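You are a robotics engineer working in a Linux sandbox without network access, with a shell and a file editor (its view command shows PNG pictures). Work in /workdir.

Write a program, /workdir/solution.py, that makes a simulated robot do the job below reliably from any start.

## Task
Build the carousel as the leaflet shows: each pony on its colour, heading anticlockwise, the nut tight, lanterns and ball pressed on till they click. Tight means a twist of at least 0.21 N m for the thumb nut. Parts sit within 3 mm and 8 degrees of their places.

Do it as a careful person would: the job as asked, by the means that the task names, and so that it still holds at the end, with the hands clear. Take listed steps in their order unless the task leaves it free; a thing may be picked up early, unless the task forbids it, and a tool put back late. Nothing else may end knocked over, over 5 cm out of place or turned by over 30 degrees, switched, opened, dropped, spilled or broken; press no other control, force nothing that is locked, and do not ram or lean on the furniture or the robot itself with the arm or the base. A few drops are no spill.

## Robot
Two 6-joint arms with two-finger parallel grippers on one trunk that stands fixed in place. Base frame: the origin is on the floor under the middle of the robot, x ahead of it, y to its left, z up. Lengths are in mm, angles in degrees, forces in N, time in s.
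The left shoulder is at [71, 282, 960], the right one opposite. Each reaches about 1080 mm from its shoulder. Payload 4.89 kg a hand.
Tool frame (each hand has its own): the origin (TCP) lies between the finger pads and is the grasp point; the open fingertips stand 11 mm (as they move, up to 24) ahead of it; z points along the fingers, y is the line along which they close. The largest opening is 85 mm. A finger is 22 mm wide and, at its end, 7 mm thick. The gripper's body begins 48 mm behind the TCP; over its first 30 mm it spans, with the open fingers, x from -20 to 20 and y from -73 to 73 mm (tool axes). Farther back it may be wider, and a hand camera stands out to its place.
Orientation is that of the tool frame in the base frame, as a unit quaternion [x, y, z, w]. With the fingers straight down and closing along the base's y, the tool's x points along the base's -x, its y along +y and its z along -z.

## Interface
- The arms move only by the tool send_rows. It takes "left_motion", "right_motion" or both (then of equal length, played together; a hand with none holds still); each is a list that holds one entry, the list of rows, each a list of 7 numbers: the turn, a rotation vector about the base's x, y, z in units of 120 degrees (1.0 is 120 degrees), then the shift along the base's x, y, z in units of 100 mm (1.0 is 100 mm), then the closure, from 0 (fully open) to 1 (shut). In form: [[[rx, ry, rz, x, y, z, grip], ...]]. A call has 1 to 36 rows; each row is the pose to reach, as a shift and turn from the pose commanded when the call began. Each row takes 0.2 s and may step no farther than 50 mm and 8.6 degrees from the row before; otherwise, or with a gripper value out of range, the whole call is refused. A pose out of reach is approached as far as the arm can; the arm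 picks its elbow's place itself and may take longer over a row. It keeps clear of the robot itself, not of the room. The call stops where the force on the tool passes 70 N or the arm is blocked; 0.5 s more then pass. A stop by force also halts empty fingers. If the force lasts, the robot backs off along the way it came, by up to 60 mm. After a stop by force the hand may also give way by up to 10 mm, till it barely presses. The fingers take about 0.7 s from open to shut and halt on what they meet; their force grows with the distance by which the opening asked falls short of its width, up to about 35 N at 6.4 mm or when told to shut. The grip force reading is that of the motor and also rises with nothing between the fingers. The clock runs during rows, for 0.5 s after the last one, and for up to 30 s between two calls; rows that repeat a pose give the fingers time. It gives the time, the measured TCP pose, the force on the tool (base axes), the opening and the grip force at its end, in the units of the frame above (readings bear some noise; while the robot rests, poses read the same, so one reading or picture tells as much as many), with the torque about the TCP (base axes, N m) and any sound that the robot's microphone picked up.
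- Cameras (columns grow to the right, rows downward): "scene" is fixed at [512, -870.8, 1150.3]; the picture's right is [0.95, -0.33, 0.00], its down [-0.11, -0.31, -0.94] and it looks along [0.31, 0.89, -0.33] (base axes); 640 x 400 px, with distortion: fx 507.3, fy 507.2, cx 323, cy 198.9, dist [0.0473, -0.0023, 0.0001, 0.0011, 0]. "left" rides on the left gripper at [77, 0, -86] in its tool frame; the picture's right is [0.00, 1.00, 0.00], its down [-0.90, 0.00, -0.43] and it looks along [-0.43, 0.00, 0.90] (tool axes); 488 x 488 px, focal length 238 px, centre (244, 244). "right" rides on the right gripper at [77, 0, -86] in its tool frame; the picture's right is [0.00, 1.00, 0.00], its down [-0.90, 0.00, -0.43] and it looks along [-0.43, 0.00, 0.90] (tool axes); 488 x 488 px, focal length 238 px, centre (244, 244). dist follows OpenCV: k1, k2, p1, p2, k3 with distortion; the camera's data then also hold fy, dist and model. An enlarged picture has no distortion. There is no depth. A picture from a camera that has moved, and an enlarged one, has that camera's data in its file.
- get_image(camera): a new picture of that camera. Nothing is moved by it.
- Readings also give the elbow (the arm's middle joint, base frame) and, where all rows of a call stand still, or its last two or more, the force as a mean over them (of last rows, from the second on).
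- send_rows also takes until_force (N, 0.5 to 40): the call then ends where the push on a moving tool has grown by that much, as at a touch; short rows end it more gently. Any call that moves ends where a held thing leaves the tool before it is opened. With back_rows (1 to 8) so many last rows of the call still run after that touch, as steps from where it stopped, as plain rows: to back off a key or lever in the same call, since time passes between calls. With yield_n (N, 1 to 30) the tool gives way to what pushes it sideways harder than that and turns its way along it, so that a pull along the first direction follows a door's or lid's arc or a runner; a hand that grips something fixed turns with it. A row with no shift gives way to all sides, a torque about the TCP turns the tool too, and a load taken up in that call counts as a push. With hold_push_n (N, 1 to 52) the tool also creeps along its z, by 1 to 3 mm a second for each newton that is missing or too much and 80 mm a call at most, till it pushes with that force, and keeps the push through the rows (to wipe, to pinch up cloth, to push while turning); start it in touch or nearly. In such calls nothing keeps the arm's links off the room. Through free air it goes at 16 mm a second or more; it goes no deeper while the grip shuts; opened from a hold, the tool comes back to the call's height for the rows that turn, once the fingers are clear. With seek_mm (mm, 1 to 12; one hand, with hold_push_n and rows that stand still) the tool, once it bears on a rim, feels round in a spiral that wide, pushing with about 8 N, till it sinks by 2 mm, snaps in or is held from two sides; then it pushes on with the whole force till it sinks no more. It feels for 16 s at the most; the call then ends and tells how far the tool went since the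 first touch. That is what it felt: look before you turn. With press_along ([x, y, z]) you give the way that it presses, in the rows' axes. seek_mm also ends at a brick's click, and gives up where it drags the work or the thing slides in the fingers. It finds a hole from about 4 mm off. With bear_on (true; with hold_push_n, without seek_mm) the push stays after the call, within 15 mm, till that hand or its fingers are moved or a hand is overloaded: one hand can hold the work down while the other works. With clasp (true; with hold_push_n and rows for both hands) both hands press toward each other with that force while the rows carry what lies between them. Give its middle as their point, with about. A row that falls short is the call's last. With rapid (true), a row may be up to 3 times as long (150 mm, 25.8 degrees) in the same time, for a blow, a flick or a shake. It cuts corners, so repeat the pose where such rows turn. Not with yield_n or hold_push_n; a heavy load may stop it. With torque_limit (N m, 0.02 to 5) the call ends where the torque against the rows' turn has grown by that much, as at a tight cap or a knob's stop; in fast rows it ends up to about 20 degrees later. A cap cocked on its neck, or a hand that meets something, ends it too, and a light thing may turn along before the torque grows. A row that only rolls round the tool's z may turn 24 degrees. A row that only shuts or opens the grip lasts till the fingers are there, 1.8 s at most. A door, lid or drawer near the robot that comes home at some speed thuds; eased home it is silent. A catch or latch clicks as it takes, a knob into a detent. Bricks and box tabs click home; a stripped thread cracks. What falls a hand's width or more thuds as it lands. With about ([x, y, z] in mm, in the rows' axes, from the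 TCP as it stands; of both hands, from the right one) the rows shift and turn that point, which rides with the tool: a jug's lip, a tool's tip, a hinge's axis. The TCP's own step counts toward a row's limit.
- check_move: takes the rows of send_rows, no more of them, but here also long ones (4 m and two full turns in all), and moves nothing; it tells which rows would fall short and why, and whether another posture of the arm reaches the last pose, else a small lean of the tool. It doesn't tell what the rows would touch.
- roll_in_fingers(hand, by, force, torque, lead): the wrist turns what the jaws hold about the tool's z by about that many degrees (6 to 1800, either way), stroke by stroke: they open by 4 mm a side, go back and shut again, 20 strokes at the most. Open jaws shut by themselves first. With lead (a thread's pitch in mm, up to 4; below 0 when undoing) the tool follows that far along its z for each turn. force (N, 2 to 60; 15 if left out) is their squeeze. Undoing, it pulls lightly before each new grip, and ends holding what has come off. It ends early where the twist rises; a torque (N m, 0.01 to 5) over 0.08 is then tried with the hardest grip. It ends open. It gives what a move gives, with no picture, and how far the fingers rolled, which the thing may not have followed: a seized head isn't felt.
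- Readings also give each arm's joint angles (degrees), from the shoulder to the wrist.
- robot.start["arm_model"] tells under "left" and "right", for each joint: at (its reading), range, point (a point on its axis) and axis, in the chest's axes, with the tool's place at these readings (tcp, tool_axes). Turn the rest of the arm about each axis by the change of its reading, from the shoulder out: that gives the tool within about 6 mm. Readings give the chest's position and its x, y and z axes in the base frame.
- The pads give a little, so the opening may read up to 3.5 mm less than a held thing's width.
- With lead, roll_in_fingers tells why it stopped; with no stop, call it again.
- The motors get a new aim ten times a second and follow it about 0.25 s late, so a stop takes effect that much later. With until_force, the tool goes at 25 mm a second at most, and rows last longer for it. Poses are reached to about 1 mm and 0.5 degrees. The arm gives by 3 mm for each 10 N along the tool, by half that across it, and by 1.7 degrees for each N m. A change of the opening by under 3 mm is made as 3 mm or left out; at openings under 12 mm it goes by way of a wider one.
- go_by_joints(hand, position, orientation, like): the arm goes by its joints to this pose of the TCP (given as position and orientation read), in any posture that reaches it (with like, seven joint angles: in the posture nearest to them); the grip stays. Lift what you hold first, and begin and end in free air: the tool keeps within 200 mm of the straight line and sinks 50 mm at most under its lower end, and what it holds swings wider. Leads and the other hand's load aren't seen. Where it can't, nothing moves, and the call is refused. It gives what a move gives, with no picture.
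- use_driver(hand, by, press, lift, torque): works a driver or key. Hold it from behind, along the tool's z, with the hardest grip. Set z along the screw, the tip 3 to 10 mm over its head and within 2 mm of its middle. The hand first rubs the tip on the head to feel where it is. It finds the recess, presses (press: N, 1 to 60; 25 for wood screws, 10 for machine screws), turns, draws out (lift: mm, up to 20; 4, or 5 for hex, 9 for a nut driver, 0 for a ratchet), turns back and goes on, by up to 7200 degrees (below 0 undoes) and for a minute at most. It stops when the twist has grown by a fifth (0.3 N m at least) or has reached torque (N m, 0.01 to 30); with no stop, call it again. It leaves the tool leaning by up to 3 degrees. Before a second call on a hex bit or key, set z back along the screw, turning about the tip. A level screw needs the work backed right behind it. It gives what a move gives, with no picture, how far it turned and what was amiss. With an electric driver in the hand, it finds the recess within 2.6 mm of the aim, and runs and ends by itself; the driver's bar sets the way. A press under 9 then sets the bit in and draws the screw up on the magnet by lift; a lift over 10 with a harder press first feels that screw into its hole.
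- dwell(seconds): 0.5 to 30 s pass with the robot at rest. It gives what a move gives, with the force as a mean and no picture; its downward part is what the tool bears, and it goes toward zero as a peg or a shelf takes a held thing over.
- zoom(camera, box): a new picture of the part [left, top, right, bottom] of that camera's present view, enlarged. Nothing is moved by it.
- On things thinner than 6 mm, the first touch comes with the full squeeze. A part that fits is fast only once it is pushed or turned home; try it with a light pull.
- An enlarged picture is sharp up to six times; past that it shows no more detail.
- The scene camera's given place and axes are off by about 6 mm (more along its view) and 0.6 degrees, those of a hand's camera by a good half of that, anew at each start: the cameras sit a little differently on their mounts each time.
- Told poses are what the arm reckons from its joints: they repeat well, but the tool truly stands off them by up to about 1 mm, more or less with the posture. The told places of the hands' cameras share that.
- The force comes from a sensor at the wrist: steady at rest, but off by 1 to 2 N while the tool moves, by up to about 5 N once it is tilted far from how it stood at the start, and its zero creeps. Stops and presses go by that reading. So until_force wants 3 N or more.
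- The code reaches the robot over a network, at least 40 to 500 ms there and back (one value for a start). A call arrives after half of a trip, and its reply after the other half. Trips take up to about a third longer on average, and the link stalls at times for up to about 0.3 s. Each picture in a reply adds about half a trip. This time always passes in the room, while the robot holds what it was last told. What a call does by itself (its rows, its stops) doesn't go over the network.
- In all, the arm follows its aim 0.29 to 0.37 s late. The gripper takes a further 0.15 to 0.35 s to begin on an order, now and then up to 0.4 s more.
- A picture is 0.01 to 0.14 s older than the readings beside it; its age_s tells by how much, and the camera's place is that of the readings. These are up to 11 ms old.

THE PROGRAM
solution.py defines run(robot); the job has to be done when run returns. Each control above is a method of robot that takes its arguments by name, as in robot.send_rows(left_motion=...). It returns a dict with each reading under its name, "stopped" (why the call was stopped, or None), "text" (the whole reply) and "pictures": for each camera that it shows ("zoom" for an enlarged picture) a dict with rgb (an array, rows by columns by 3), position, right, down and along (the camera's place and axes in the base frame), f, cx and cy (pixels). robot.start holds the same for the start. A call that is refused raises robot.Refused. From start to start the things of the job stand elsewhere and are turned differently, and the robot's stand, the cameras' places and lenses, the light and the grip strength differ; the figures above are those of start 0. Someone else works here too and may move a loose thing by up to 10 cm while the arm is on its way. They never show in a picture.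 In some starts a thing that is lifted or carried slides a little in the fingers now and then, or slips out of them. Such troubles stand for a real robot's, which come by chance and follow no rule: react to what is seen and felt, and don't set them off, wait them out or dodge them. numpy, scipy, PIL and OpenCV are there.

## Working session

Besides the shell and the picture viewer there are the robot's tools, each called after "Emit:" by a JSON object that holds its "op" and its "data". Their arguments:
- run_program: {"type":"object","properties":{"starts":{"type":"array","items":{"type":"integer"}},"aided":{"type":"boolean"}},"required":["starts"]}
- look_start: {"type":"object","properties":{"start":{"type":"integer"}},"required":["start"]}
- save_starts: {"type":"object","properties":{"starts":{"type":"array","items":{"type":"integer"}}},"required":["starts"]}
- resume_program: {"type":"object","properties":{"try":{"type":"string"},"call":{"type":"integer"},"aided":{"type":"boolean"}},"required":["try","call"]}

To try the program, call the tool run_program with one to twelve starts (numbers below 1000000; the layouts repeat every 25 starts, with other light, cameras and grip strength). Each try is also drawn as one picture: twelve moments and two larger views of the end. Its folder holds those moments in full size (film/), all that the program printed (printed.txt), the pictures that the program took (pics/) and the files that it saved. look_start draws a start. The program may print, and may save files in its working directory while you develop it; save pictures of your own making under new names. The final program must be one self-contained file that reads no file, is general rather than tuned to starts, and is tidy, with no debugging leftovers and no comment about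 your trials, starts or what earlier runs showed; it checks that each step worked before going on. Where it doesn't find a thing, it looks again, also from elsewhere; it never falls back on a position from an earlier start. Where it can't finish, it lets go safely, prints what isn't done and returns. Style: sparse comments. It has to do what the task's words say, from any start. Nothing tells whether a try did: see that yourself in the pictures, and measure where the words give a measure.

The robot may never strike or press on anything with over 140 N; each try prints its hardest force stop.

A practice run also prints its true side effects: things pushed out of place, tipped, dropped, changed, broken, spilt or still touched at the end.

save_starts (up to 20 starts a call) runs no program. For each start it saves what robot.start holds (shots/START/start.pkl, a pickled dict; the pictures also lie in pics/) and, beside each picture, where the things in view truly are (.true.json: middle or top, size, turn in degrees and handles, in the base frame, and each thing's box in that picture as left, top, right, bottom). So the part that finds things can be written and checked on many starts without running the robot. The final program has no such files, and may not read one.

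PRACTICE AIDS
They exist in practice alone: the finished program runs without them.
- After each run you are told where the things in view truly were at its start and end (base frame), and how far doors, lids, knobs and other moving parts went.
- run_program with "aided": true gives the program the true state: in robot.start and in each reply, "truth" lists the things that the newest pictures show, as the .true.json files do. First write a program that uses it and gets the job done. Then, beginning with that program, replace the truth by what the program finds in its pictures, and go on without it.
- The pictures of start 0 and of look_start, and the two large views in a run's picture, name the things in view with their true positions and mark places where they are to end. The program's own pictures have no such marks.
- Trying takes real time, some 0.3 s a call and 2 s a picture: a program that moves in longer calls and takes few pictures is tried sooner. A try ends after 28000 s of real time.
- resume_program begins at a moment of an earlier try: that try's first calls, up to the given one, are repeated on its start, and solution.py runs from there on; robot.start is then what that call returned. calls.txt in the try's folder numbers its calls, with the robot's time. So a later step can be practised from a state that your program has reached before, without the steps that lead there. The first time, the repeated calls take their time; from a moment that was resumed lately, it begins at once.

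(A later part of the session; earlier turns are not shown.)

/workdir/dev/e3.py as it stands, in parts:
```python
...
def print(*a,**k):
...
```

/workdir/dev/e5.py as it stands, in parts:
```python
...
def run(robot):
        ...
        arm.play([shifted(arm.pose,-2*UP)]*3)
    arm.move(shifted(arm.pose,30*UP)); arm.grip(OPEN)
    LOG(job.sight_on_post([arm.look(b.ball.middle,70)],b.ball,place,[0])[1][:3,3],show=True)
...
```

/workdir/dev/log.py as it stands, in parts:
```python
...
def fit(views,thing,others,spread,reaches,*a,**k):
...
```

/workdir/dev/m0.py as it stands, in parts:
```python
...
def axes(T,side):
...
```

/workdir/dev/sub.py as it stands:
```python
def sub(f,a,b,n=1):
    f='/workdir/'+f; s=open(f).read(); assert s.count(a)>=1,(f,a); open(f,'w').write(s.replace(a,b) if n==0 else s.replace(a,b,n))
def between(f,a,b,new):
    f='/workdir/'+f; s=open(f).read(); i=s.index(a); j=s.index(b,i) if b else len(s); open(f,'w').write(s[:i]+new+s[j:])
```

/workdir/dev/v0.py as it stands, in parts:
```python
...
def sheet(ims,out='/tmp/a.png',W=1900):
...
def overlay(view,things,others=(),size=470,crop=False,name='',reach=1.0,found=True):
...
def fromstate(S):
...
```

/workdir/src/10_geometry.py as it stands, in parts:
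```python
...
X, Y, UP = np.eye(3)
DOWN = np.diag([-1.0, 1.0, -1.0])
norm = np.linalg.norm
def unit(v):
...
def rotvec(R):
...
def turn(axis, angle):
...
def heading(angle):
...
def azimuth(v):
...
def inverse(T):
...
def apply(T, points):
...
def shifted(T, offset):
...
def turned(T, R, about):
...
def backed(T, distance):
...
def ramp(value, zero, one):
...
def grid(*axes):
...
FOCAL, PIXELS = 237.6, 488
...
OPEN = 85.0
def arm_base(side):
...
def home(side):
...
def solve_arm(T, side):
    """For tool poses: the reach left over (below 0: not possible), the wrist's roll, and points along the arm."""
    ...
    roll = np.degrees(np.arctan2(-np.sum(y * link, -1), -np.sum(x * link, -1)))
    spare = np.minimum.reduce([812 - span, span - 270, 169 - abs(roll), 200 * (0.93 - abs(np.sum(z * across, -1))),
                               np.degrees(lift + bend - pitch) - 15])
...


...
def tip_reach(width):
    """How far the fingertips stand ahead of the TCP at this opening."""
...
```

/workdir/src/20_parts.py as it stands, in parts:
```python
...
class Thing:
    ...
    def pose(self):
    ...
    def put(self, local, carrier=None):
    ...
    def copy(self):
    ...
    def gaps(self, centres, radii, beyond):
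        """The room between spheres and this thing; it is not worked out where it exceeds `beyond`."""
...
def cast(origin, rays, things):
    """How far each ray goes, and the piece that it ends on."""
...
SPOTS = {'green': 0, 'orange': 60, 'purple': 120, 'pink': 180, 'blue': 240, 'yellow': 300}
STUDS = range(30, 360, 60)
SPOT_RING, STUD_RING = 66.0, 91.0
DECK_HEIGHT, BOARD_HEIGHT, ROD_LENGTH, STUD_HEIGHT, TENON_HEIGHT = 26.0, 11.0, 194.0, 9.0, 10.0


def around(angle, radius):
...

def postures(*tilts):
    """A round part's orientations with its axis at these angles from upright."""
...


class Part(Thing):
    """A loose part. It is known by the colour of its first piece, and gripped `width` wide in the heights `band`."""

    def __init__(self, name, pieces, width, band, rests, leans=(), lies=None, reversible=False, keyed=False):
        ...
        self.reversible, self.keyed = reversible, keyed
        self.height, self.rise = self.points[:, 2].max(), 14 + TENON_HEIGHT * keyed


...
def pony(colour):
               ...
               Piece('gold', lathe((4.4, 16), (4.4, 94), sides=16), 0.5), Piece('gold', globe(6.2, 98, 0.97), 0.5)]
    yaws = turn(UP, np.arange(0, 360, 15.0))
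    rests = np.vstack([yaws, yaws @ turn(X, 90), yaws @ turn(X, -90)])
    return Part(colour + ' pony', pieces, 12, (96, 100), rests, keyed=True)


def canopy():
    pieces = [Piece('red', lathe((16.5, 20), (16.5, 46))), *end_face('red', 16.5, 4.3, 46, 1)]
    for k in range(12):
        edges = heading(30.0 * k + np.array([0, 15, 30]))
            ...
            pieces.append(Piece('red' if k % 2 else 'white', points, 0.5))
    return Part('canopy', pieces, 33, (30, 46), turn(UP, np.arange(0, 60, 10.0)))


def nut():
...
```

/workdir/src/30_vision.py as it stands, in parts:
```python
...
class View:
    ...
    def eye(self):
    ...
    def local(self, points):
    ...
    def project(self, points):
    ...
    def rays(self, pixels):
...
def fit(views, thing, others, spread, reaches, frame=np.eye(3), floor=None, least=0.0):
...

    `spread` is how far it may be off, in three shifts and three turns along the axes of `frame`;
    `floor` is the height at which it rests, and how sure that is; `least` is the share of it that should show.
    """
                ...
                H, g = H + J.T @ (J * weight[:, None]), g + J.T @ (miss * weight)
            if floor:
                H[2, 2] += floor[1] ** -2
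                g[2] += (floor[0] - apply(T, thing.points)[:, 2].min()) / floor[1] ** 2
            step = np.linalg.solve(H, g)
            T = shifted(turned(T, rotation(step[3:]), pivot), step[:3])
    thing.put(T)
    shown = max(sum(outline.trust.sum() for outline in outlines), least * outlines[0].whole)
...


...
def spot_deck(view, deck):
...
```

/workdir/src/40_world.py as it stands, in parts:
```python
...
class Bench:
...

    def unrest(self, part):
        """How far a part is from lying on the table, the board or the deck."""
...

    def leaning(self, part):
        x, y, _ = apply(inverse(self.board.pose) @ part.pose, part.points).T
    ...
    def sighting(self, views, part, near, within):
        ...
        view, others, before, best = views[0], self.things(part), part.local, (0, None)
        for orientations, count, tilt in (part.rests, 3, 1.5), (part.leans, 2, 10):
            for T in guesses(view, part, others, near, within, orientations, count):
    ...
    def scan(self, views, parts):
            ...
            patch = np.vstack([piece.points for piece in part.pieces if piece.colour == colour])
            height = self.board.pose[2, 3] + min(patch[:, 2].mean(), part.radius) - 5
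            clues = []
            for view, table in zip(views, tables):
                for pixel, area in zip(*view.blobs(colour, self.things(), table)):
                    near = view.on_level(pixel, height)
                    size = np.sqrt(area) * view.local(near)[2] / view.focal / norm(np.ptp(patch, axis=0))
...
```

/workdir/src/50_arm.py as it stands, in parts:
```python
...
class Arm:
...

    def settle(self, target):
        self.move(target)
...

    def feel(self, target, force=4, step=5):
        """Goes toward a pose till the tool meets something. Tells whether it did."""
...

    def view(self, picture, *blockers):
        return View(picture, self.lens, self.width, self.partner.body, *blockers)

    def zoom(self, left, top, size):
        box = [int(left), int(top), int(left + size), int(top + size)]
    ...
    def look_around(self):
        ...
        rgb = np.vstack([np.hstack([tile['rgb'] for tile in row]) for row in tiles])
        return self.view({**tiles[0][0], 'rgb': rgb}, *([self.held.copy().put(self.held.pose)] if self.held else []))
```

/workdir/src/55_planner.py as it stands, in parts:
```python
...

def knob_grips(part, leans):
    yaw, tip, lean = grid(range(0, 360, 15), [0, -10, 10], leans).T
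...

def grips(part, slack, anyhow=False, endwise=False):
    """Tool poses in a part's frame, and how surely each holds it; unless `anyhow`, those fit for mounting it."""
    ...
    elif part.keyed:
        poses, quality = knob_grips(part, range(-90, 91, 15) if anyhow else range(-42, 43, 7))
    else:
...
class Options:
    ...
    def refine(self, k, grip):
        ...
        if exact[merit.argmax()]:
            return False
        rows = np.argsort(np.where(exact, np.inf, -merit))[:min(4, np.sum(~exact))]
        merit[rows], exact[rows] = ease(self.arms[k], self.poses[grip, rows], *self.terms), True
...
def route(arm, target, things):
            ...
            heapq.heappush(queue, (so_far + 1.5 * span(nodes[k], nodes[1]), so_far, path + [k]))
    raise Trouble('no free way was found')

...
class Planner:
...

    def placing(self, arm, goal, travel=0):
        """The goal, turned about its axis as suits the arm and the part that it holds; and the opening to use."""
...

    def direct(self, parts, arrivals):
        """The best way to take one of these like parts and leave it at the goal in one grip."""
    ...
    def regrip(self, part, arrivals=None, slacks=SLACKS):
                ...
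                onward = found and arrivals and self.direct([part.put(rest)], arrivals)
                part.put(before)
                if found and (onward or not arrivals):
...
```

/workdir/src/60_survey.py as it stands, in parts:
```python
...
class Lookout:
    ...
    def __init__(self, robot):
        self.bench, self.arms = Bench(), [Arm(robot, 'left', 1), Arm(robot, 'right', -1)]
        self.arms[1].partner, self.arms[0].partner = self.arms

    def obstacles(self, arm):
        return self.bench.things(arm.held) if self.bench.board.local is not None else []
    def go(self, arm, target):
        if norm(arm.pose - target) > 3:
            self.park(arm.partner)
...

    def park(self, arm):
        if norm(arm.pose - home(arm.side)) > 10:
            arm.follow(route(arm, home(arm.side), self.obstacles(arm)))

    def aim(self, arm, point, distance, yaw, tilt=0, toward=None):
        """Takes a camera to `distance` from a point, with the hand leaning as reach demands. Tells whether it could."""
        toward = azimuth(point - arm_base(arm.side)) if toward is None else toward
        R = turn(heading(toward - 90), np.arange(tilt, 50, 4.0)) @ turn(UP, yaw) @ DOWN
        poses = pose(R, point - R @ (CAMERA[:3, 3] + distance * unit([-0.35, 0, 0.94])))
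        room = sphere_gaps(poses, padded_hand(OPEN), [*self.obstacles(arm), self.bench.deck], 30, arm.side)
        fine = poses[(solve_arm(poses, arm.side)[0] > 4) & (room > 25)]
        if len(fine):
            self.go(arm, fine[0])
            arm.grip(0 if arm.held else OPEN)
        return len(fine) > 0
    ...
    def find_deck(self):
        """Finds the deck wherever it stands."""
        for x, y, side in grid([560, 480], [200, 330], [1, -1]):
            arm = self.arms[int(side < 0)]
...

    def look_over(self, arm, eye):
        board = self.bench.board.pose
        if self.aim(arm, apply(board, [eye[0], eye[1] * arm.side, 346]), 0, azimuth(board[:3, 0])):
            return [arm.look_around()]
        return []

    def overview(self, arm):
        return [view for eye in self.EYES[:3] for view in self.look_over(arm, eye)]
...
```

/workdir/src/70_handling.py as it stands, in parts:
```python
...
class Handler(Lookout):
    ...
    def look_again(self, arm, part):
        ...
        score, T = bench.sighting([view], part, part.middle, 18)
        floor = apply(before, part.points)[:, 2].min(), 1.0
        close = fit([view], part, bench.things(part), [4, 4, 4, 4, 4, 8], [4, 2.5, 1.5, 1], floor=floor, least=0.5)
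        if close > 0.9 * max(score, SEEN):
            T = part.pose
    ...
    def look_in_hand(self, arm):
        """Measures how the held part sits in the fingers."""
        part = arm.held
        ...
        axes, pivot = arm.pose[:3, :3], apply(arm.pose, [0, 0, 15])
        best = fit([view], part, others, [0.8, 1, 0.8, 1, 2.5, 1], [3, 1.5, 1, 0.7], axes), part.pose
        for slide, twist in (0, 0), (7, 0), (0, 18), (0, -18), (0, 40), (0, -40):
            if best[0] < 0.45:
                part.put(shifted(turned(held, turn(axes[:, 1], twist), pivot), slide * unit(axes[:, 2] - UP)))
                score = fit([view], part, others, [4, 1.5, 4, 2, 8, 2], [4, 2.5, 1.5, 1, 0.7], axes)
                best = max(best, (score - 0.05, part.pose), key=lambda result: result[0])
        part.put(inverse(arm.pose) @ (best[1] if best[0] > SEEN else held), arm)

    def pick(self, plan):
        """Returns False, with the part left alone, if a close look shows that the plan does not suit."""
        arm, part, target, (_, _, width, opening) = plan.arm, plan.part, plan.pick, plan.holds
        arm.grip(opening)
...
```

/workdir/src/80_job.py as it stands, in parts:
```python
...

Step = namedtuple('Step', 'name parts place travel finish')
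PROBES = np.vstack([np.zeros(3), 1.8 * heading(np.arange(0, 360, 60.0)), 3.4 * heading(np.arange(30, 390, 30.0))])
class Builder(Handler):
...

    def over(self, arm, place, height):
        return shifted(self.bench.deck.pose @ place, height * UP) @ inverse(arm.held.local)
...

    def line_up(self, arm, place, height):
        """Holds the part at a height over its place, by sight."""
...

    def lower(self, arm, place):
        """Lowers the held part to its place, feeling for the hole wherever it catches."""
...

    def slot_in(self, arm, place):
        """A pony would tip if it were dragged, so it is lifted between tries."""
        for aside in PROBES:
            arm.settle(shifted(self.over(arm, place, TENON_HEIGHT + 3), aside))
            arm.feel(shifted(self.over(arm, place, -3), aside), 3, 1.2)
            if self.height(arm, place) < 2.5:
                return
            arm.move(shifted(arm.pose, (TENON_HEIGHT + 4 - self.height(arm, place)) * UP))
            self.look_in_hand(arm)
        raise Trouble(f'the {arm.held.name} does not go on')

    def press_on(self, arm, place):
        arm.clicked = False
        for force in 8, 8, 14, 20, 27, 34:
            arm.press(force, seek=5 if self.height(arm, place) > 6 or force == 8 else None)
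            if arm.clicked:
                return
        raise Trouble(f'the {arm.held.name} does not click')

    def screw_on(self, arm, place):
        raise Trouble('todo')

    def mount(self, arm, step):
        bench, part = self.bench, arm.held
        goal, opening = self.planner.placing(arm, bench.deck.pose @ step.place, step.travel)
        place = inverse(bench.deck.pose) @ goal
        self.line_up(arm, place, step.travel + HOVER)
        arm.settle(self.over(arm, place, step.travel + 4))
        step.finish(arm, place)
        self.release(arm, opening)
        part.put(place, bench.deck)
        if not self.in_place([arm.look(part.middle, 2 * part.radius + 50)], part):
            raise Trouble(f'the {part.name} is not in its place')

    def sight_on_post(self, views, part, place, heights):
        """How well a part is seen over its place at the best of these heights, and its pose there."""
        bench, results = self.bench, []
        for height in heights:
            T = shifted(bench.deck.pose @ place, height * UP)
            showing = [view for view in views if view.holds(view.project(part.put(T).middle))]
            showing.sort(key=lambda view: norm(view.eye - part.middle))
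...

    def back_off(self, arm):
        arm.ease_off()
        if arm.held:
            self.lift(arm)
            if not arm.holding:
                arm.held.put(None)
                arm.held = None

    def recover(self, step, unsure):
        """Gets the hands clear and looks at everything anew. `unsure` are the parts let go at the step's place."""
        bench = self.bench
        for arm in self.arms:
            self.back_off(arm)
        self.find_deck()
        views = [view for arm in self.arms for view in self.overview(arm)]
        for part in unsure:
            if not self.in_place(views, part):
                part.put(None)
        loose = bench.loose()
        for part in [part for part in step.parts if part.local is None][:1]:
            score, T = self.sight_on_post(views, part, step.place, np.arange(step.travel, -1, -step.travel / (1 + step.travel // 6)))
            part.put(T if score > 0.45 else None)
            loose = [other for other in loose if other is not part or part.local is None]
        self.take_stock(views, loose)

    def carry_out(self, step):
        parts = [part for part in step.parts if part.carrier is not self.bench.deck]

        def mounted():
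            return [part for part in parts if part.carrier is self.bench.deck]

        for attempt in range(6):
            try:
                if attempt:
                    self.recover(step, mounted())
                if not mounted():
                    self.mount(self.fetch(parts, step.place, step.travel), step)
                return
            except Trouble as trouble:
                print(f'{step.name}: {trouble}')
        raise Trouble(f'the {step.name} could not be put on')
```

```bash
cd /workdir
cp -r src /tmp/src_before; python3 - <<'P'
exec(open('/workdir/dev/sub.py').read())
sub('src/10_geometry.py','200 * (0.93 -','200 * (0.9 -')
# parts
between('src/20_parts.py','def postures(','class Part(','''def postures(*tilts, spins=(0,)):
    """A part's orientations with its axis at these angles from upright, and spun about that axis by `spins`."""
    return np.vstack([turn(UP, np.arange(0, 360, 15.0 if tilt % 180 else 360)) @ turn(Y, tilt) @ turn(UP, spin)
                      for tilt, spin in grid(tilts, spins)])


''')
sub('src/20_parts.py','''        self.height, self.rise = self.points[:, 2].max(), 14 + TENON_HEIGHT * keyed
''','''        self.height, self.fast = self.points[:, 2].max(), False

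    @property
    def rise(self):
        """How far it is lifted when taken: a pony must come off its tenon, or have room to swing down."""
        return 14 + self.keyed * (TENON_HEIGHT + 95 * (1 - max(self.pose[2, 2], 0)))
''')
between('src/20_parts.py',"    yaws = turn(UP, np.arange(0, 360, 15.0))\n    rests","\n\ndef canopy","""    rests = np.vstack([postures(0, spins=range(0, 360, 15)), postures(90, spins=(90, -90)),
                       postures(75.5), postures(71, 113, spins=(180,))])
    leans = postures(20, 45, 70, 100, spins=range(0, 360, 45))
    return Part(colour + ' pony', pieces, 12, (96, 100), rests, leans, keyed=True)
""")
sub('src/20_parts.py',"(30, 46), turn(UP, np.arange(0, 60, 10.0)))","(30, 46), postures(0, spins=range(0, 60, 10)),\n                postures(12, 30, spins=range(0, 60, 15)))")
sub('src/20_parts.py',"STUD_HEIGHT, TENON_HEIGHT = 26.0, 11.0, 194.0, 9.0, 10.0\n","STUD_HEIGHT, TENON_HEIGHT = 26.0, 11.0, 194.0, 9.0, 10.0\nTHREAD, PITCH, BALL_SOCKET = 7.0, 1.25, 8.7\n")
# world
between('src/40_world.py','    def unrest(','    def leaning(','''    def supports(self):
        return [self.ground, self.deck] + [self.canopy] * (self.canopy.carrier is self.deck)

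    def level_seen(self, eye, ray):
        """The height of the surface on which a ray ends."""
        depth = cast(eye, unit([ray]), self.supports())[0][0]
        return eye[2] + depth * unit(ray)[2] if np.isfinite(depth) else self.board.pose[2, 3]

    def unrest(self, part):
        """How far a part is from lying on something."""
        points = apply(part.pose, part.points)
        return abs(min(thing.gaps(points, np.zeros(len(points)), 20).min() for thing in self.supports()))

''')
between('src/40_world.py','        for orientations, count, tilt in (part.rests','        part.put(before)','''        levels = list(self.board.pose[2, 3] + np.array([-BOARD_HEIGHT, 0, DECK_HEIGHT]))
        if self.canopy.carrier is self.deck and near[2] > self.canopy.pose[2, 3]:
            levels = [self.level_seen(near, -UP)]
        for orientations, tilt in (part.rests, 1.5), (part.leans, 10):
            for T in guesses(view, part, others, near, within, orientations, 3 + part.keyed) if best[0] < 0.7 else []:
                ray = apply(T, part.centre) - view.eye
                for level in levels:
                    part.put(shifted(T, ray * (level - apply(T, part.points)[:, 2].min()) / min(ray[2], -1)))
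                    if self.unrest(part) < 9:
                        spread = [6, 6, 6, tilt, tilt, 12]
                        score = fit(views, part, others, spread, [4, 2.5, 1.5, 1.2], floor=(level, 0.7), least=0.7)
                        score *= ramp(self.unrest(part), 8, 3) * (0.9 if part.pose[2, 2] < -0.8 else 1)
                        score *= 1 if orientations is part.rests else 0.95 if self.leaning(part) else 0.75
                        best = max(best, (score, part.pose), key=lambda sighting: sighting[0])
''')
sub('src/40_world.py',"            height = self.board.pose[2, 3] + min(patch[:, 2].mean(), part.radius) - 5\n","            height = min(patch[:, 2].mean(), part.radius, 35)\n")
sub('src/40_world.py',"near = view.on_level(pixel, height)","near = view.on_level(pixel, self.level_seen(view.eye, view.rays(pixel)) + height)")
# planner
between('src/55_planner.py','def knob_grips','def grips(','''def knob_grips(part, leans, depths):
    yaw, lean, depth = grid(range(0, 360, 15), leans, depths).T
    R = turn(UP, yaw) @ turn(Y, lean) @ DOWN
    quality = 0.55 + 0.3 * ramp(abs(heading(yaw)[:, 1]), 0.1, 0.6) + 0.01 * depth - 0.003 * abs(lean)
    return backed(pose(R, np.mean(part.band) * UP), tip_reach(part.width) - depth[:, None]), quality


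''')
sub('src/55_planner.py',"knob_grips(part, range(-90, 91, 15) if anyhow else range(-42, 43, 7))","knob_grips(part, *(range(-105, 106, 15), (4.5, 9, 15)) if anyhow else (range(-49, 50, 7), (9, 15)))")
between('src/55_planner.py','    def placing(','    def direct(','''    def placing(self, arm, goal, travel=0, spin=True):
        """The goal, spun about its axis as suits the arm and the part that it holds; and the opening to use."""
        part = arm.held
        places = equivalents(part, goal, flips=True) if spin else goal[None]
        for slack in *self.SLACKS, 5:
            holds = Holds(inverse(part.local)[None], np.zeros(1), arm.span, arm.span + slack)
            found = choose(Options([arm], places, holds, self.bench.things(part), travel + HOVER))
            if found:
                return found[2] @ part.local, holds.opening
        return None

    def from_above(self, part, depth, back, opening):
        """An arm, and its most upright pose from a mounted part's middle, `back` mm before a point `depth` mm in its top."""
        point = apply(part.pose, (part.height - depth) * UP)
        arms = sorted(self.arms, key=lambda arm: norm(point - arm_base(arm.side)))
        swerve, twist = grid([0, -40, 40], [0, -90, 90]).T
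        for lean, arm in itertools.product(np.arange(0, 60, 3.0), arms):
            toward = azimuth(point - arm_base(arm.side))
            poses = backed(pose(turn(heading(toward + swerve - 90), lean) @ turn(UP, toward + twist) @ DOWN, point), back)
            merit = ease(arm, poses, self.bench.things(part), opening, opening, 0)
            if np.isfinite(merit.max()):
                return arm, shifted(poses[merit.argmax()], -part.middle)
        raise Trouble(f'the top of the {part.name} cannot be reached')

''')
# arm
between('src/50_arm.py','    def settle(','    def feel(','''    def near(self, target, distance, angle=2.5):
        return norm((self.pose - target)[:3, 3]) < distance and norm(rotvec(self.pose[:3, :3] @ target[:3, :3].T)) < angle

    def settle(self, target):
        self.move(target)
        if not self.near(target, 1.2):
            self.move(target)
        if not self.near(target, 3):
            raise Trouble(f'the {self.name} arm fell short')

''')
sub('src/50_arm.py','''    def view(self''','''    def roll(self, angle, torque):
        """Screws down what is between the open fingers, till it takes this twist."""
        self.read(self.robot.roll_in_fingers(hand=self.name, by=angle, force=20, torque=torque, lead=PITCH))

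    def twist(self):
        """The torque against a clockwise turn, as a mean of readings at rest."""
        return np.mean([self.robot.dwell(seconds=0.5)[self.name + '_wrist_torque'][2] for _ in range(3)])

    def view(self''')
# survey
sub('src/60_survey.py','''        self.arms[1].partner, self.arms[0].partner = self.arms
''','''        self.arms[1].partner, self.arms[0].partner = self.arms
        self.random = np.random.default_rng(0)
''')
between('src/60_survey.py','    def park(','    def aim(','''    def park(self, arm):
        """Takes an arm out of the other's way; with a part in its fingers it stays over the board."""
        target = home(arm.side)
        if arm.held:
            spots = apply(self.bench.board.pose, grid([-90, -130], arm.side * np.array([340, 280]), [190, 240]))
            spins = turn(UP, np.arange(0, 360, 30.0)) @ arm.pose[:3, :3]
            poses = np.array([pose(R, spot - R @ apply(arm.held.local, arm.held.centre)) for spot in spots for R in spins])
            target = poses[np.argmax(solve_arm(poses, arm.side)[0].clip(max=20) + 0.01 * poses[:, 1, 2] * -arm.side)]
        if not arm.near(target, 10, 10):
            arm.follow(route(arm, target, self.obstacles(arm)))

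''')
sub('src/60_survey.py',"        if norm(arm.pose - target) > 3:","        if not arm.near(target, 3):")
sub('src/60_survey.py',"arm.grip(0 if arm.held else OPEN)","arm.grip(OPEN)")
between('src/60_survey.py','        for x, y, side in grid([560','        raise Trouble','''        for x, y, arm in itertools.product([560, 480], [200, 330, 60], [arm for arm in self.arms if not arm.held]):
            self.go(arm, pose(turn(Y, -20) @ DOWN, [x, arm.side * y, 1090]))
            view = arm.look_around()
            if spot_deck(view, self.bench.deck) > 0.2 if self.bench.board.local is None else self.follow_deck(view):
                return
''')
between('src/60_survey.py','    def look_over(','    def overview','''    def look_over(self, arm, eye):
        board, (x, y) = self.bench.board.pose, eye + self.random.uniform(-20, 20, 2)
        return [arm.look_around()] if self.aim(arm, apply(board, [x, y * arm.side, 346]), 0, azimuth(board[:3, 0])) else []

''')
sub('src/50_arm.py',"        return self.view({**tiles[0][0], 'rgb': rgb}, *([self.held.copy().put(self.held.pose)] if self.held else []))","        return self.view({**tiles[0][0], 'rgb': rgb})")
between('src/50_arm.py',"    def view(self","    def zoom(","""    def view(self, picture):
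        held = [self.partner.held.copy().put(self.partner.held.pose)] if self.partner.held else []
        return View(picture, self.lens, self.width, self.partner.body, *held)

""")
# handling
between('src/70_handling.py',"        best = fit([view], part, others, [0.8","    def pick(","""        best = fit([view], part, others, [0.8, 1, 0.8, 1, 2.5, 1], [3, 1.5, 1, 0.7], axes), part.pose
        twists = [0, 15, -15, 30, -30] + [45, -45, 60, -60, 75, -75, 90, -90] * part.keyed
        for slide, twist in [(7, 0), *((0, twist) for twist in twists)]:
            if best[0] < 0.45:
                part.put(shifted(turned(held, turn(axes[:, 1], twist), pivot), slide * unit(axes[:, 2] - UP)))
                score = fit([view], part, others, [4, 1.5, 4, 2, 8, 2], [4, 2.5, 1.5, 1, 0.7], axes)
                best = max(best, (score - 0.12, part.pose), key=lambda result: result[0])
        part.put(inverse(arm.pose) @ (best[1] if best[0] > SEEN else held), arm)
        return best[0] > SEEN

""")
sub('src/70_handling.py','"""Measures how the held part sits in the fingers."""','"""Measures how the held part sits in the fingers. Tells whether it could be made out."""')
# job
between('src/80_job.py','Step = namedtuple','    def over(','''Step = namedtuple('Step', 'name parts place travel insert fasten', defaults=[None])
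PROBES = np.vstack([np.zeros((2, 3)), 2 * heading(np.arange(0, 360, 90.0))])
TWIST = 0.3


class Builder(Handler):
    def steps(self):
        """The leaflet's steps. Within a step, the far side of the deck comes first."""
        bench, level = self.bench, 0
        far = bench.deck.pose[0, :3]

        def on_rod(part, level, fasten=None):
            return Step(part.name, [part], pose(p=level * UP), ROD_LENGTH - level, self.lower, fasten)

        for drum in bench.drums:
            yield on_rod(drum, level)
            level += drum.height
        for number, angle in enumerate(sorted(STUDS, key=lambda angle: -far @ heading(angle)), 1):
            place = around(angle, STUD_RING)
            yield Step(f'lantern {number}', bench.lanterns, place, STUD_HEIGHT, self.press_on, self.push_home)
        for part, angle in sorted(zip(bench.ponies, SPOTS.values()), key=lambda pair: -far @ heading(pair[1])):
            yield Step(part.name, [part], around(angle, SPOT_RING) @ pose(turn(UP, 90.0)), TENON_HEIGHT, self.slot_in)
        for part in bench.canopy, bench.collar:
            yield on_rod(part, level)
            level += part.height
        yield on_rod(bench.nut, level + THREAD, self.tighten)
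        yield on_rod(bench.ball, ROD_LENGTH - BALL_SOCKET, self.push_home)

''')
between('src/80_job.py','    def line_up(','    def lower(','''    def line_up(self, arm, step):
        """Holds the part over its place, by sight. Returns the place, spun as suits the arm, and the opening to use."""
        deck, part, height, place = self.bench.deck, arm.held, step.travel + HOVER, None
        for _ in range(5):
            kept = place is not None and self.planner.placing(arm, deck.pose @ place, step.travel, spin=False)
            placing = kept or self.planner.placing(arm, deck.pose @ step.place, step.travel)
            if not placing:
                break
            place = inverse(deck.pose) @ placing[0]
            if kept and arm.near(self.over(arm, place, height), 4):
                return place, placing[1]
            self.go(arm, self.over(arm, place, height))
            if not self.look_in_hand(arm) and part.keyed:
                break
            if part is self.bench.canopy:
                self.watch_deck(arm.partner)
            else:
                self.check_deck(arm, place[:3, 3] + step.travel * UP)
        raise Trouble(f'the {part.name} does not line up')

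''')
between('src/80_job.py','    def slot_in(','    def sight_on_post','''    def slot_in(self, arm, place):
        """A pony would tip if it were dragged, so it is lifted between tries."""
        for aside in PROBES:
            arm.settle(shifted(self.over(arm, place, TENON_HEIGHT + 4), aside))
            arm.feel(shifted(self.over(arm, place, -4), aside), 3, 1.2)
            if self.height(arm, place) < TENON_HEIGHT / 2:
                return
            arm.move(shifted(arm.pose, (TENON_HEIGHT + 6 - self.height(arm, place)) * UP))
            if not self.look_in_hand(arm):
                break
            self.check_deck(arm, place[:3, 3] + TENON_HEIGHT * UP)
        raise Trouble(f'the {arm.held.name} does not go on')

    def press_on(self, arm, place):
        for force in 8, 8, 15:
            if not arm.clicked:
                arm.press(force, seek=5 if self.height(arm, place) > 4 else None)
        if not arm.clicked and self.height(arm, place) > 4:
            raise Trouble(f'the {arm.held.name} does not go on')

    def close_in(self, arm, part, hold, gap):
        """Takes a hand to `gap` mm before a pose that is given from a mounted part's middle, by sight."""
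        if not arm.near(shifted(hold, part.middle), 10, 10):
            self.go(arm, backed(shifted(hold, part.middle), 45))
            self.check_deck(arm, part.local[:3, 3])
        arm.settle(backed(shifted(hold, part.middle), gap))

    def push_home(self, part):
        """Presses on a part's top with the shut fingers till it clicks."""
        arm, hold = self.planner.from_above(part, part.width / 2, part.width / 2 + tip_reach(0), 0)
        self.park(arm.partner)
        arm.grip(0)
        self.close_in(arm, part, hold, 8)
        arm.clicked, top = False, shifted(hold, part.middle)
        arm.feel(shifted(top, -2 * UP), 4, 1)
        while not arm.clicked and arm.force[2] < 50 and (top - arm.pose)[2, 3] < 6:
            arm.play([shifted(arm.pose, -3 * UP)] * 3)
        arm.move(backed(arm.pose, 50))
        if not arm.clicked:
            raise Trouble(f'the {part.name} does not click')

    def thread_left(self, arm, nut):
        """Measures how far the nut is above the collar."""
        bench, place = self.bench, nut.local
        self.check_deck(arm, place[:3, 3])
        seen = nut.copy().put(nut.pose)
        if fit([arm.look(nut.middle, 70)], seen, bench.things(nut), [0.5, 0.5, 2, 0.5, 0.5, 0.5], [3, 1.5, 1]) > SEEN:
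            nut.put(shifted(place, (seen.pose - nut.pose)[2, 3] * UP), bench.deck)
        return (nut.local - bench.collar.local)[2, 3] - bench.collar.height

    def takes_twist(self, arm):
        """Turns the nut on in small steps, and tells whether it bears the twist that is wanted."""
        opening, zero, tight = arm.opening, arm.twist(), False
        arm.grip(0)
        for _ in range(25):
            tight = arm.torque[2] - zero > TWIST - 0.03 and arm.twist() - zero > TWIST - 0.03
            if tight:
                break
            arm.play([arm.pose @ pose(turn(UP, 2.0))] * 3)
        arm.grip(opening)
        return tight

    def tighten(self, nut):
        opening = nut.width + 14
        arm, hold = self.planner.from_above(nut, 5.5, tip_reach(nut.width) - 8, opening)
        arm.grip(opening)
        self.close_in(arm, nut, hold, 0)
        left = self.thread_left(arm, nut)
        for _ in range(8):
            self.close_in(arm, nut, hold, 0)
            arm.roll(np.clip(360 * (left + 1.5) / PITCH, 120, 720), TWIST)
            nut.put(shifted(nut.local, -np.clip(left, 0, PITCH) * UP), self.bench.deck)
            left = self.thread_left(arm, nut)
            if left < 0.5:
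                self.close_in(arm, nut, hold, 0)
                if self.takes_twist(arm):
                    return arm.move(backed(arm.pose, 50))
        raise Trouble('the nut does not get tight')

    def mount(self, arm, step):
        part = arm.held
        place, opening = self.line_up(arm, step)
        arm.settle(self.over(arm, place, step.travel + 4))
        arm.clicked = False
        step.insert(arm, place)
        self.release(arm, opening)
        part.put(place, self.bench.deck)
        part.fast = arm.clicked and step.fasten == self.push_home
        if not self.in_place([arm.look(part.middle, 2 * part.radius + 50)], part):
            raise Trouble(f'the {part.name} is not in its place')

''')
between('src/80_job.py','    def back_off(',None,'''    def back_off(self, arm):
        arm.ease_off()
        if arm.held and arm.holding:
            self.lift(arm)
        if arm.held and not arm.holding:
            arm.held.put(None)
            arm.held = None
        if not arm.held and arm.opening == 0 and arm.width > 5:
            arm.grip(min(arm.width + 12, OPEN))

    def recover(self, step, unsure):
        """Empties the hands and looks at everything anew. `unsure` are the parts let go at the step's place."""
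        bench = self.bench
        for arm in self.arms:
            self.back_off(arm)
        self.find_deck()
        for arm in self.arms:
            if arm.held:
                self.put_aside(arm)
        views = [view for arm in self.arms for view in self.overview(arm)]
        for part in unsure:
            if not part.fast and not self.in_place(views, part):
                part.put(None)
        loose = bench.loose()
        for part in [part for part in step.parts if part.local is None][:1]:
            score, T = self.sight_on_post(views, part, step.place, np.linspace(step.travel, 0, 2 + int(step.travel / 6)))
            part.put(T if score > 0.45 else None)
            loose = [other for other in loose if other is not part or part.local is None]
        self.take_stock(views, loose)

    def carry_out(self, step):
        parts = [part for part in step.parts if part.carrier is not self.bench.deck]

        def mounted():
            return [part for part in parts if part.carrier is self.bench.deck]

        for attempt in range(7):
            try:
                if attempt:
                    self.recover(step, mounted())
                if not mounted():
                    self.mount(self.fetch(parts, step.place, step.travel), step)
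                for part in mounted():
                    if step.fasten and not part.fast:
                        step.fasten(part)
                return
            except (Trouble, self.robot.Refused) as trouble:
                print(f'{step.name}: {trouble}')
        raise Trouble(f'the {step.name} could not be put on')
''')
sub('src/60_survey.py',"        self.bench, self.arms = Bench(),","        self.robot, self.bench, self.arms = robot, Bench(),")
P
cat > dev/wide.py <<'E'
def wideviews(run,arms,lo=0,hi=10**9):
    import json,os
    fs=sorted(glob.glob(f'/workdir/runs/{run}/pics/*zoom.json'),key=lambda f:int(os.path.basename(f).split('_')[0])); J=[(int(os.path.basename(f).split('_')[0]),json.load(open(f)),f) for f in fs]; out=[]; i=0
    while i+3<len(J):
        g=J[i:i+4]
        if lo<=g[0][0]<=hi and all(norm(np.subtract(x[1]['position'],g[0][1]['position']))<1 and abs(x[1]['f']-2*FOCAL)<3 for x in g):
            t=[np.array(Image.open(x[2][:-5]+'.png').convert('RGB')) for x in g]; p=dict(g[0][1],rgb=np.vstack([np.hstack(t[:2]),np.hstack(t[2:])]))
            name=p.get('camera') if p.get('camera') in('left','right') else 'left' if p['position'][1]>0 else 'right'
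            v=View(p,arms[name=='right'].lens,85); v.n=g[0][0]; out.append(v); i+=4
        else: i+=1
    return out
E
cat > /tmp/t.py <<'E'
exec(open('/workdir/dev/v0.py').read()); exec(open('/workdir/dev/wide.py').read())
ims=[]
for run,st,nm in ('019_start104',472,'orange pony'),('019_start108',699,'green pony'):
    b,arms=fromstate(f'{run}/state{st}'); V=wideviews(run,arms); V=V[-12:-6]; print([(v.n,v.eye.round()) for v in V])
    p=[p for p in b.parts if p.name==nm][0]; t=time.time(); b.scan(V,[p]); print(time.time()-t,p.local is not None and (p.middle,p.pose[:3,2],p.pose[:3,0]))
    if p.local is not None:
        ims+=[overlay(v,[p],b.things(p),crop=True,size=400) for v in V if v.holds(v.project(p.middle))][:4]
        pickle.dump((b.board.local,p.pose),open(f'/tmp/{run}.pkl','wb'))
        job=Builder.__new__(Builder); job.bench=b; step=[s for s in job.steps() if s.name==nm][0]; P=Planner(b,arms); t=time.time()
        plan=P.next_move([p],b.deck.pose@step.place,step.travel); G=inverse(p.pose)@plan.pick; print(plan.merit,plan.arm.name,G[:3,2],G[:3,1],plan.pick[:3,2],plan.rest is not None,time.time()-t)
sheet(ims)
E
OMP_NUM_THREADS=1 python3 /tmp/t.py
```

```text
[(746, array([ 711.,  120., 1094.])), (751, array([ 691.,  408., 1095.])), (756, array([ 840.,  320., 1093.])), (762, array([ 711., -140., 1100.])), (768, array([ 692., -430., 1100.])), (773, array([ 841., -340., 1099.]))]
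0.43370938301086426 (array([836.75, 183.69, 775.13]), array([-0.81,  0.52,  0.26]), array([-0.22,  0.14, -0.97]))
2.9419747304854984 left [ 0.18 -0.18 -0.97] [ 0.71  0.71 -0.  ] [ 0.84 -0.32 -0.43] True 1.691934585571289
[(765, array([ 660.,  167., 1097.])), (770, array([ 640.,  458., 1098.])), (775, array([ 791.,  366., 1098.])), (781, array([ 654.,  -95., 1102.])), (786, array([ 633., -383., 1104.])), (791, array([ 783., -295., 1103.]))]
4.2904698848724365 (array([619.84, 190.27, 773.62]), array([-0.98, -0.01,  0.19]), array([-0.19, -0.02, -0.98]))
3.2933905879754795 left [-0.09 -0.09 -0.99] [ 0.71 -0.71 -0.  ] [ 0.99  0.1  -0.1 ] False 0.6166915893554688
```

View /tmp/a.png

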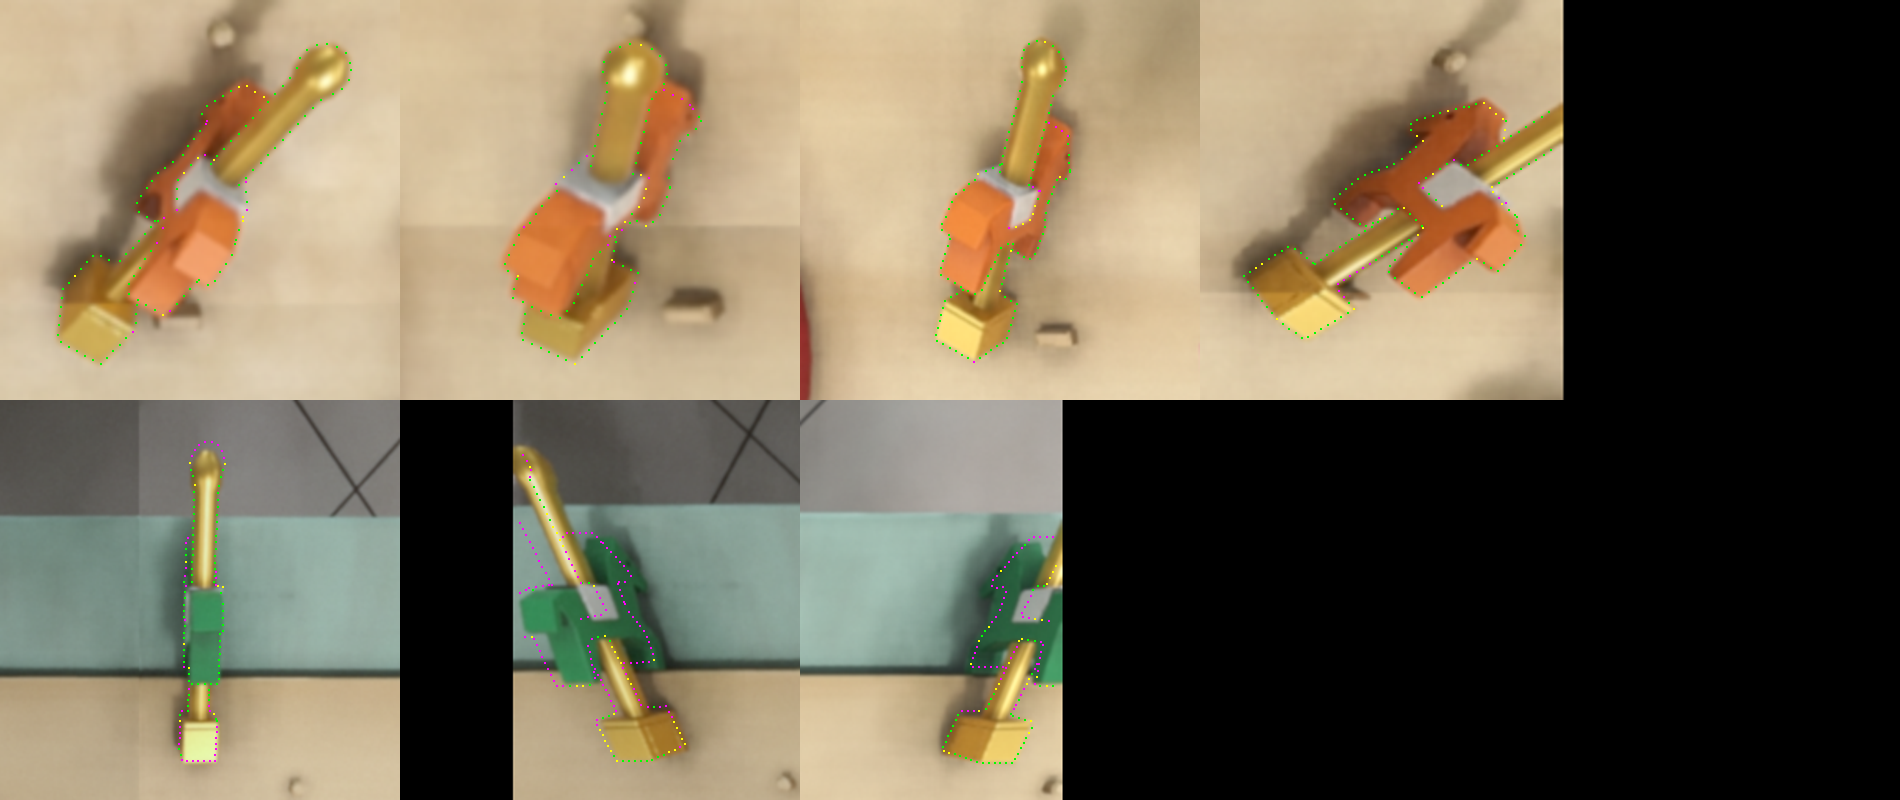

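```bash
cd /workdir && python3 - <<'P'
exec(open('/workdir/dev/sub.py').read())
between('src/30_vision.py',"            if floor:","            step = np.linalg.solve","""            if floor:
                points = apply(T, thing.points)
                heights = floor(points)
                J = np.r_[UP, np.radians(np.cross(points[heights < heights.min() + 1].mean(0) - pivot, UP))]
                H, g = H + 2 * np.outer(J, J), g - 2 * J * heights.min()
""")
sub('src/30_vision.py',"`floor` is the height at which it rests, and how sure that is; `least`","`floor` gives the heights of points over what it rests on; `least`")
between('src/40_world.py','    def unrest(','    def leaning(','''    def heights(self, points):
        return np.min([thing.gaps(points, np.zeros(len(points)), 20) for thing in self.supports()], 0)

    def unrest(self, part):
        """How far a part is from lying on something."""
        return abs(self.heights(apply(part.pose, part.points)).min())

''')
between('src/40_world.py',"                    if self.unrest(part) < 9:","                        score *= ramp","""                    if self.unrest(part) < (13 if self.leaning(part) else 9):
                        spread = [6, 6, 6, *[10 if self.leaning(part) else tilt] * 2, 12]
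                        score = fit(views, part, others, spread, [6, 4, 2.5, 1.5, 1.2], floor=self.heights, least=0.7)
""")
between('src/70_handling.py',"        floor = apply(before","        if close >","""        level = apply(before, part.points)[:, 2].min()
        close = fit([view], part, bench.things(part), [4, 4, 4, 4, 4, 8], [4, 2.5, 1.5, 1],
                    floor=lambda points: points[:, 2] - level, least=0.5)
""")
P
OMP_NUM_THREADS=1 python3 /tmp/t.py; cat dev/survey_eval.py
```

```text
[(746, array([ 711.,  120., 1094.])), (751, array([ 691.,  408., 1095.])), (756, array([ 840.,  320., 1093.])), (762, array([ 711., -140., 1100.])), (768, array([ 692., -430., 1100.])), (773, array([ 841., -340., 1099.]))]
0.45252394676208496 (array([836.75, 183.69, 775.14]), array([-0.81,  0.52,  0.26]), array([-0.22,  0.14, -0.97]))
2.9419747304854984 left [ 0.18 -0.18 -0.97] [0.71 0.71 0.  ] [ 0.85 -0.32 -0.43] True 1.7819249629974365
[(765, array([ 660.,  167., 1097.])), (770, array([ 640.,  458., 1098.])), (775, array([ 791.,  366., 1098.])), (781, array([ 654.,  -95., 1102.])), (786, array([ 633., -383., 1104.])), (791, array([ 783., -295., 1103.]))]
3.3760783672332764 (array([620.32, 190.8 , 768.15]), array([-1.  , -0.01,  0.09]), array([-0.09, -0.01, -1.  ]))
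3.2944413777115047 left [-0.09 -0.09 -0.99] [ 0.71 -0.71  0.  ] [ 1.    0.1  -0.01] False 0.22346973419189453
exec(open('/workdir/dev/v0.py').read())
def names(t): return t['name'].replace(' column drum',' drum').replace('toy ','').replace('canopy collar','collar').replace('striped ','')
out={}
for n in [int(a) for a in sys.argv[1:]] or STARTS:
    V,T,tr,B0=loadstart(n); b=Bench(); b.deck.put(T); b.lay_out(); t=time.time()
    if n==124: b.board.put(B0)
    b.fit_fixtures(V['wide']); b.scan(V['wide'],b.parts)
    e=inverse(B0)@b.board.pose; l=inverse(B0)@b.leaflet.pose
    s=f'{n} {time.time()-t:.0f}s board {e[:2,3].round(0)} leaf {l[:2,3].round(0)} {azimuth(l[:3,0]):.0f}'
    s+=' | MISSING '+str([p.name for p in b.parts if p.local is None])
    for x in tr:
        ps=[p for p in b.parts if p.name==names(x) and p.local is not None]
        if ps:
            p=min(ps,key=lambda p:norm(p.middle-x['centre'])); d=p.middle-x['centre']; tilt=angle_between(p.pose[:3,2],UP)
            if p.reversible: tilt=min(tilt,180-tilt)
            xt=min(x['tilt'],180-x['tilt']) if p.reversible else x['tilt']
            if norm(d)>4 or abs(tilt-xt)>8: s+=f' !{p.name} {d.round(0)} tilt {tilt:.0f}/{xt}'
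    s+=f" nut {angle_between(b.nut.pose[:3,2],UP):.0f}" if b.nut.local is not None else ''
    print(s,flush=True); out[n]={'board':b.board.pose,'leaflet':b.leaflet.pose,'deck':b.deck.pose,'parts':[p.local for p in b.parts]}
    pickle.dump(out[n],open(f'/workdir/dev/world{n}.pkl','wb'))
```

View /tmp/a.png

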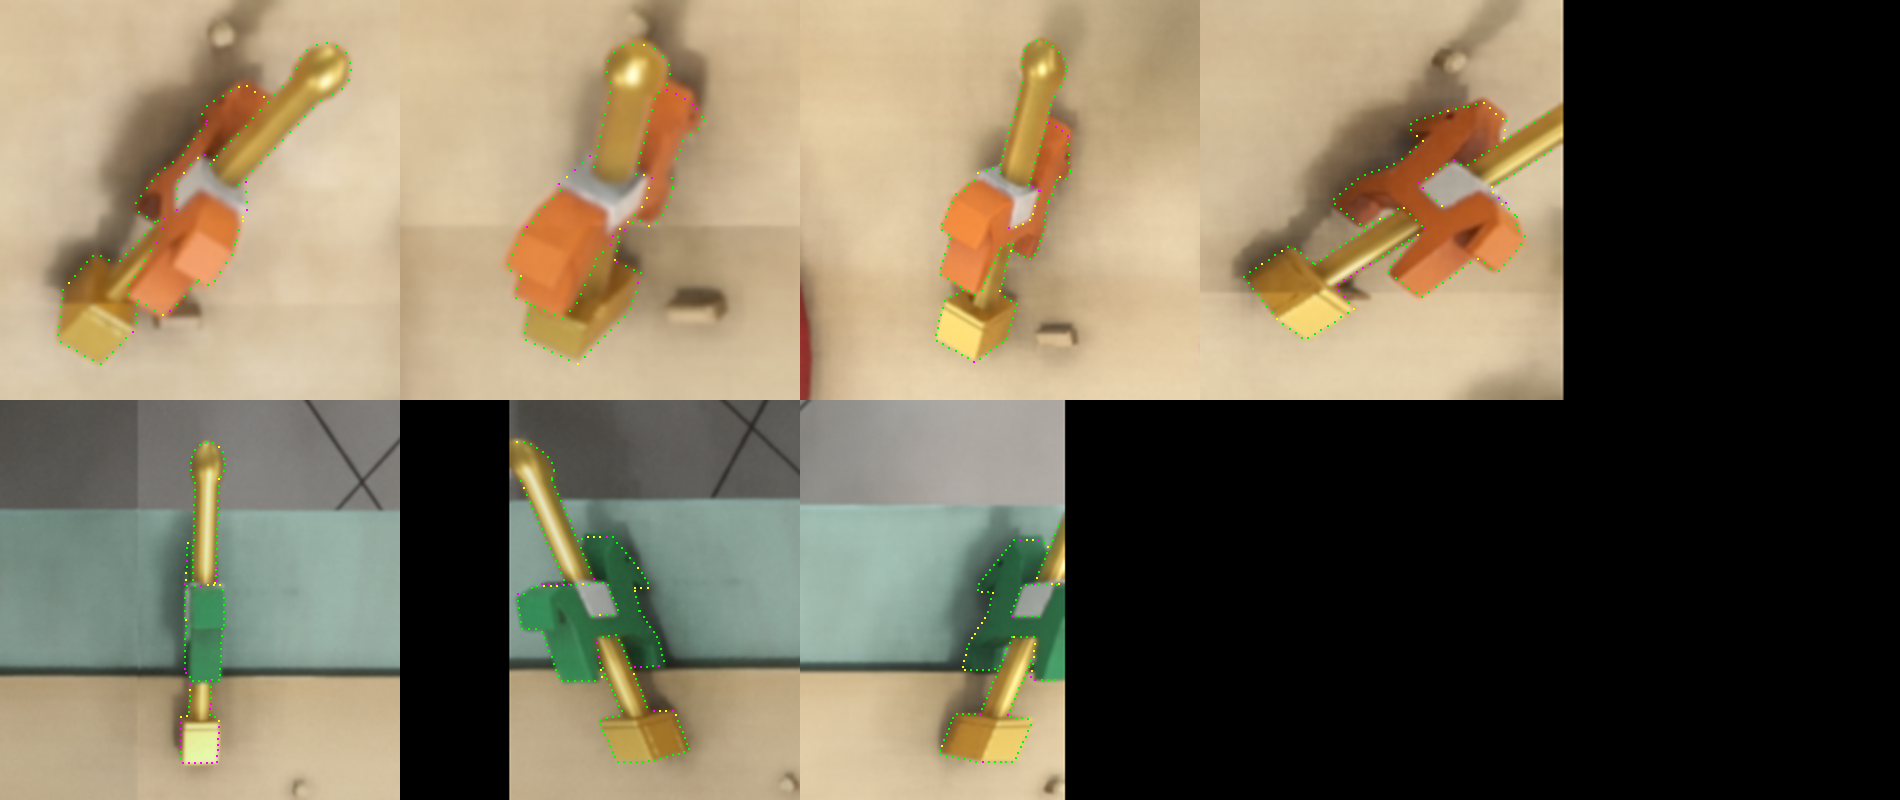

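```bash
cd /workdir && cat >> src/80_job.py <<'E'

    def let_go(self, arm):
        """Puts down what a hand still holds, and takes the hand away."""
        for action in self.back_off, lambda arm: arm.held and self.put_aside(arm), self.park:
            try:
                action(arm)
            except (Trouble, self.robot.Refused) as trouble:
                print(f'{arm.name} hand: {trouble}')

    def build(self):
        """Returns the names of the steps that are not done."""
        try:
            self.survey()
        except (Trouble, self.robot.Refused) as trouble:
            print(trouble)
            return ['all steps']
        steps = list(self.steps())
        while steps and self.carry_out(steps[0]):
            steps.pop(0)
        return [step.name for step in steps]


def run(robot):
    builder = Builder(robot)
    undone = builder.build()
    for arm in builder.arms:
        builder.let_go(arm)
    print('Not done: ' + ', '.join(undone) if undone else 'The carousel is built.')
E
python3 - <<'P'
exec(open('/workdir/dev/sub.py').read())
sub('src/80_job.py',"""                        step.fasten(part)
                return
""","""                        step.fasten(part)
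                return True
""")
sub('src/80_job.py',"        raise Trouble(f'the {step.name} could not be put on')\n","        return False\n")
P
export OMP_NUM_THREADS=1; (python3 dev/survey_eval.py 100 104 106 109 105 107 > /tmp/s1.txt; python3 dev/plan_eval.py 100 104 106 109 105 107 > /tmp/p1.txt) 2>&1 & (python3 dev/survey_eval.py 110 113 116 119 122 124 > /tmp/s2.txt; python3 dev/plan_eval.py 110 113 116 119 122 124 > /tmp/p2.txt) 2>&1; wait; cat /tmp/s1.txt /tmp/s2.txt /tmp/p1.txt /tmp/p2.txt
```

```text
Still running in the background as job /tmp/bash_jobs.1000/3793468d46df (pid 5463).
```

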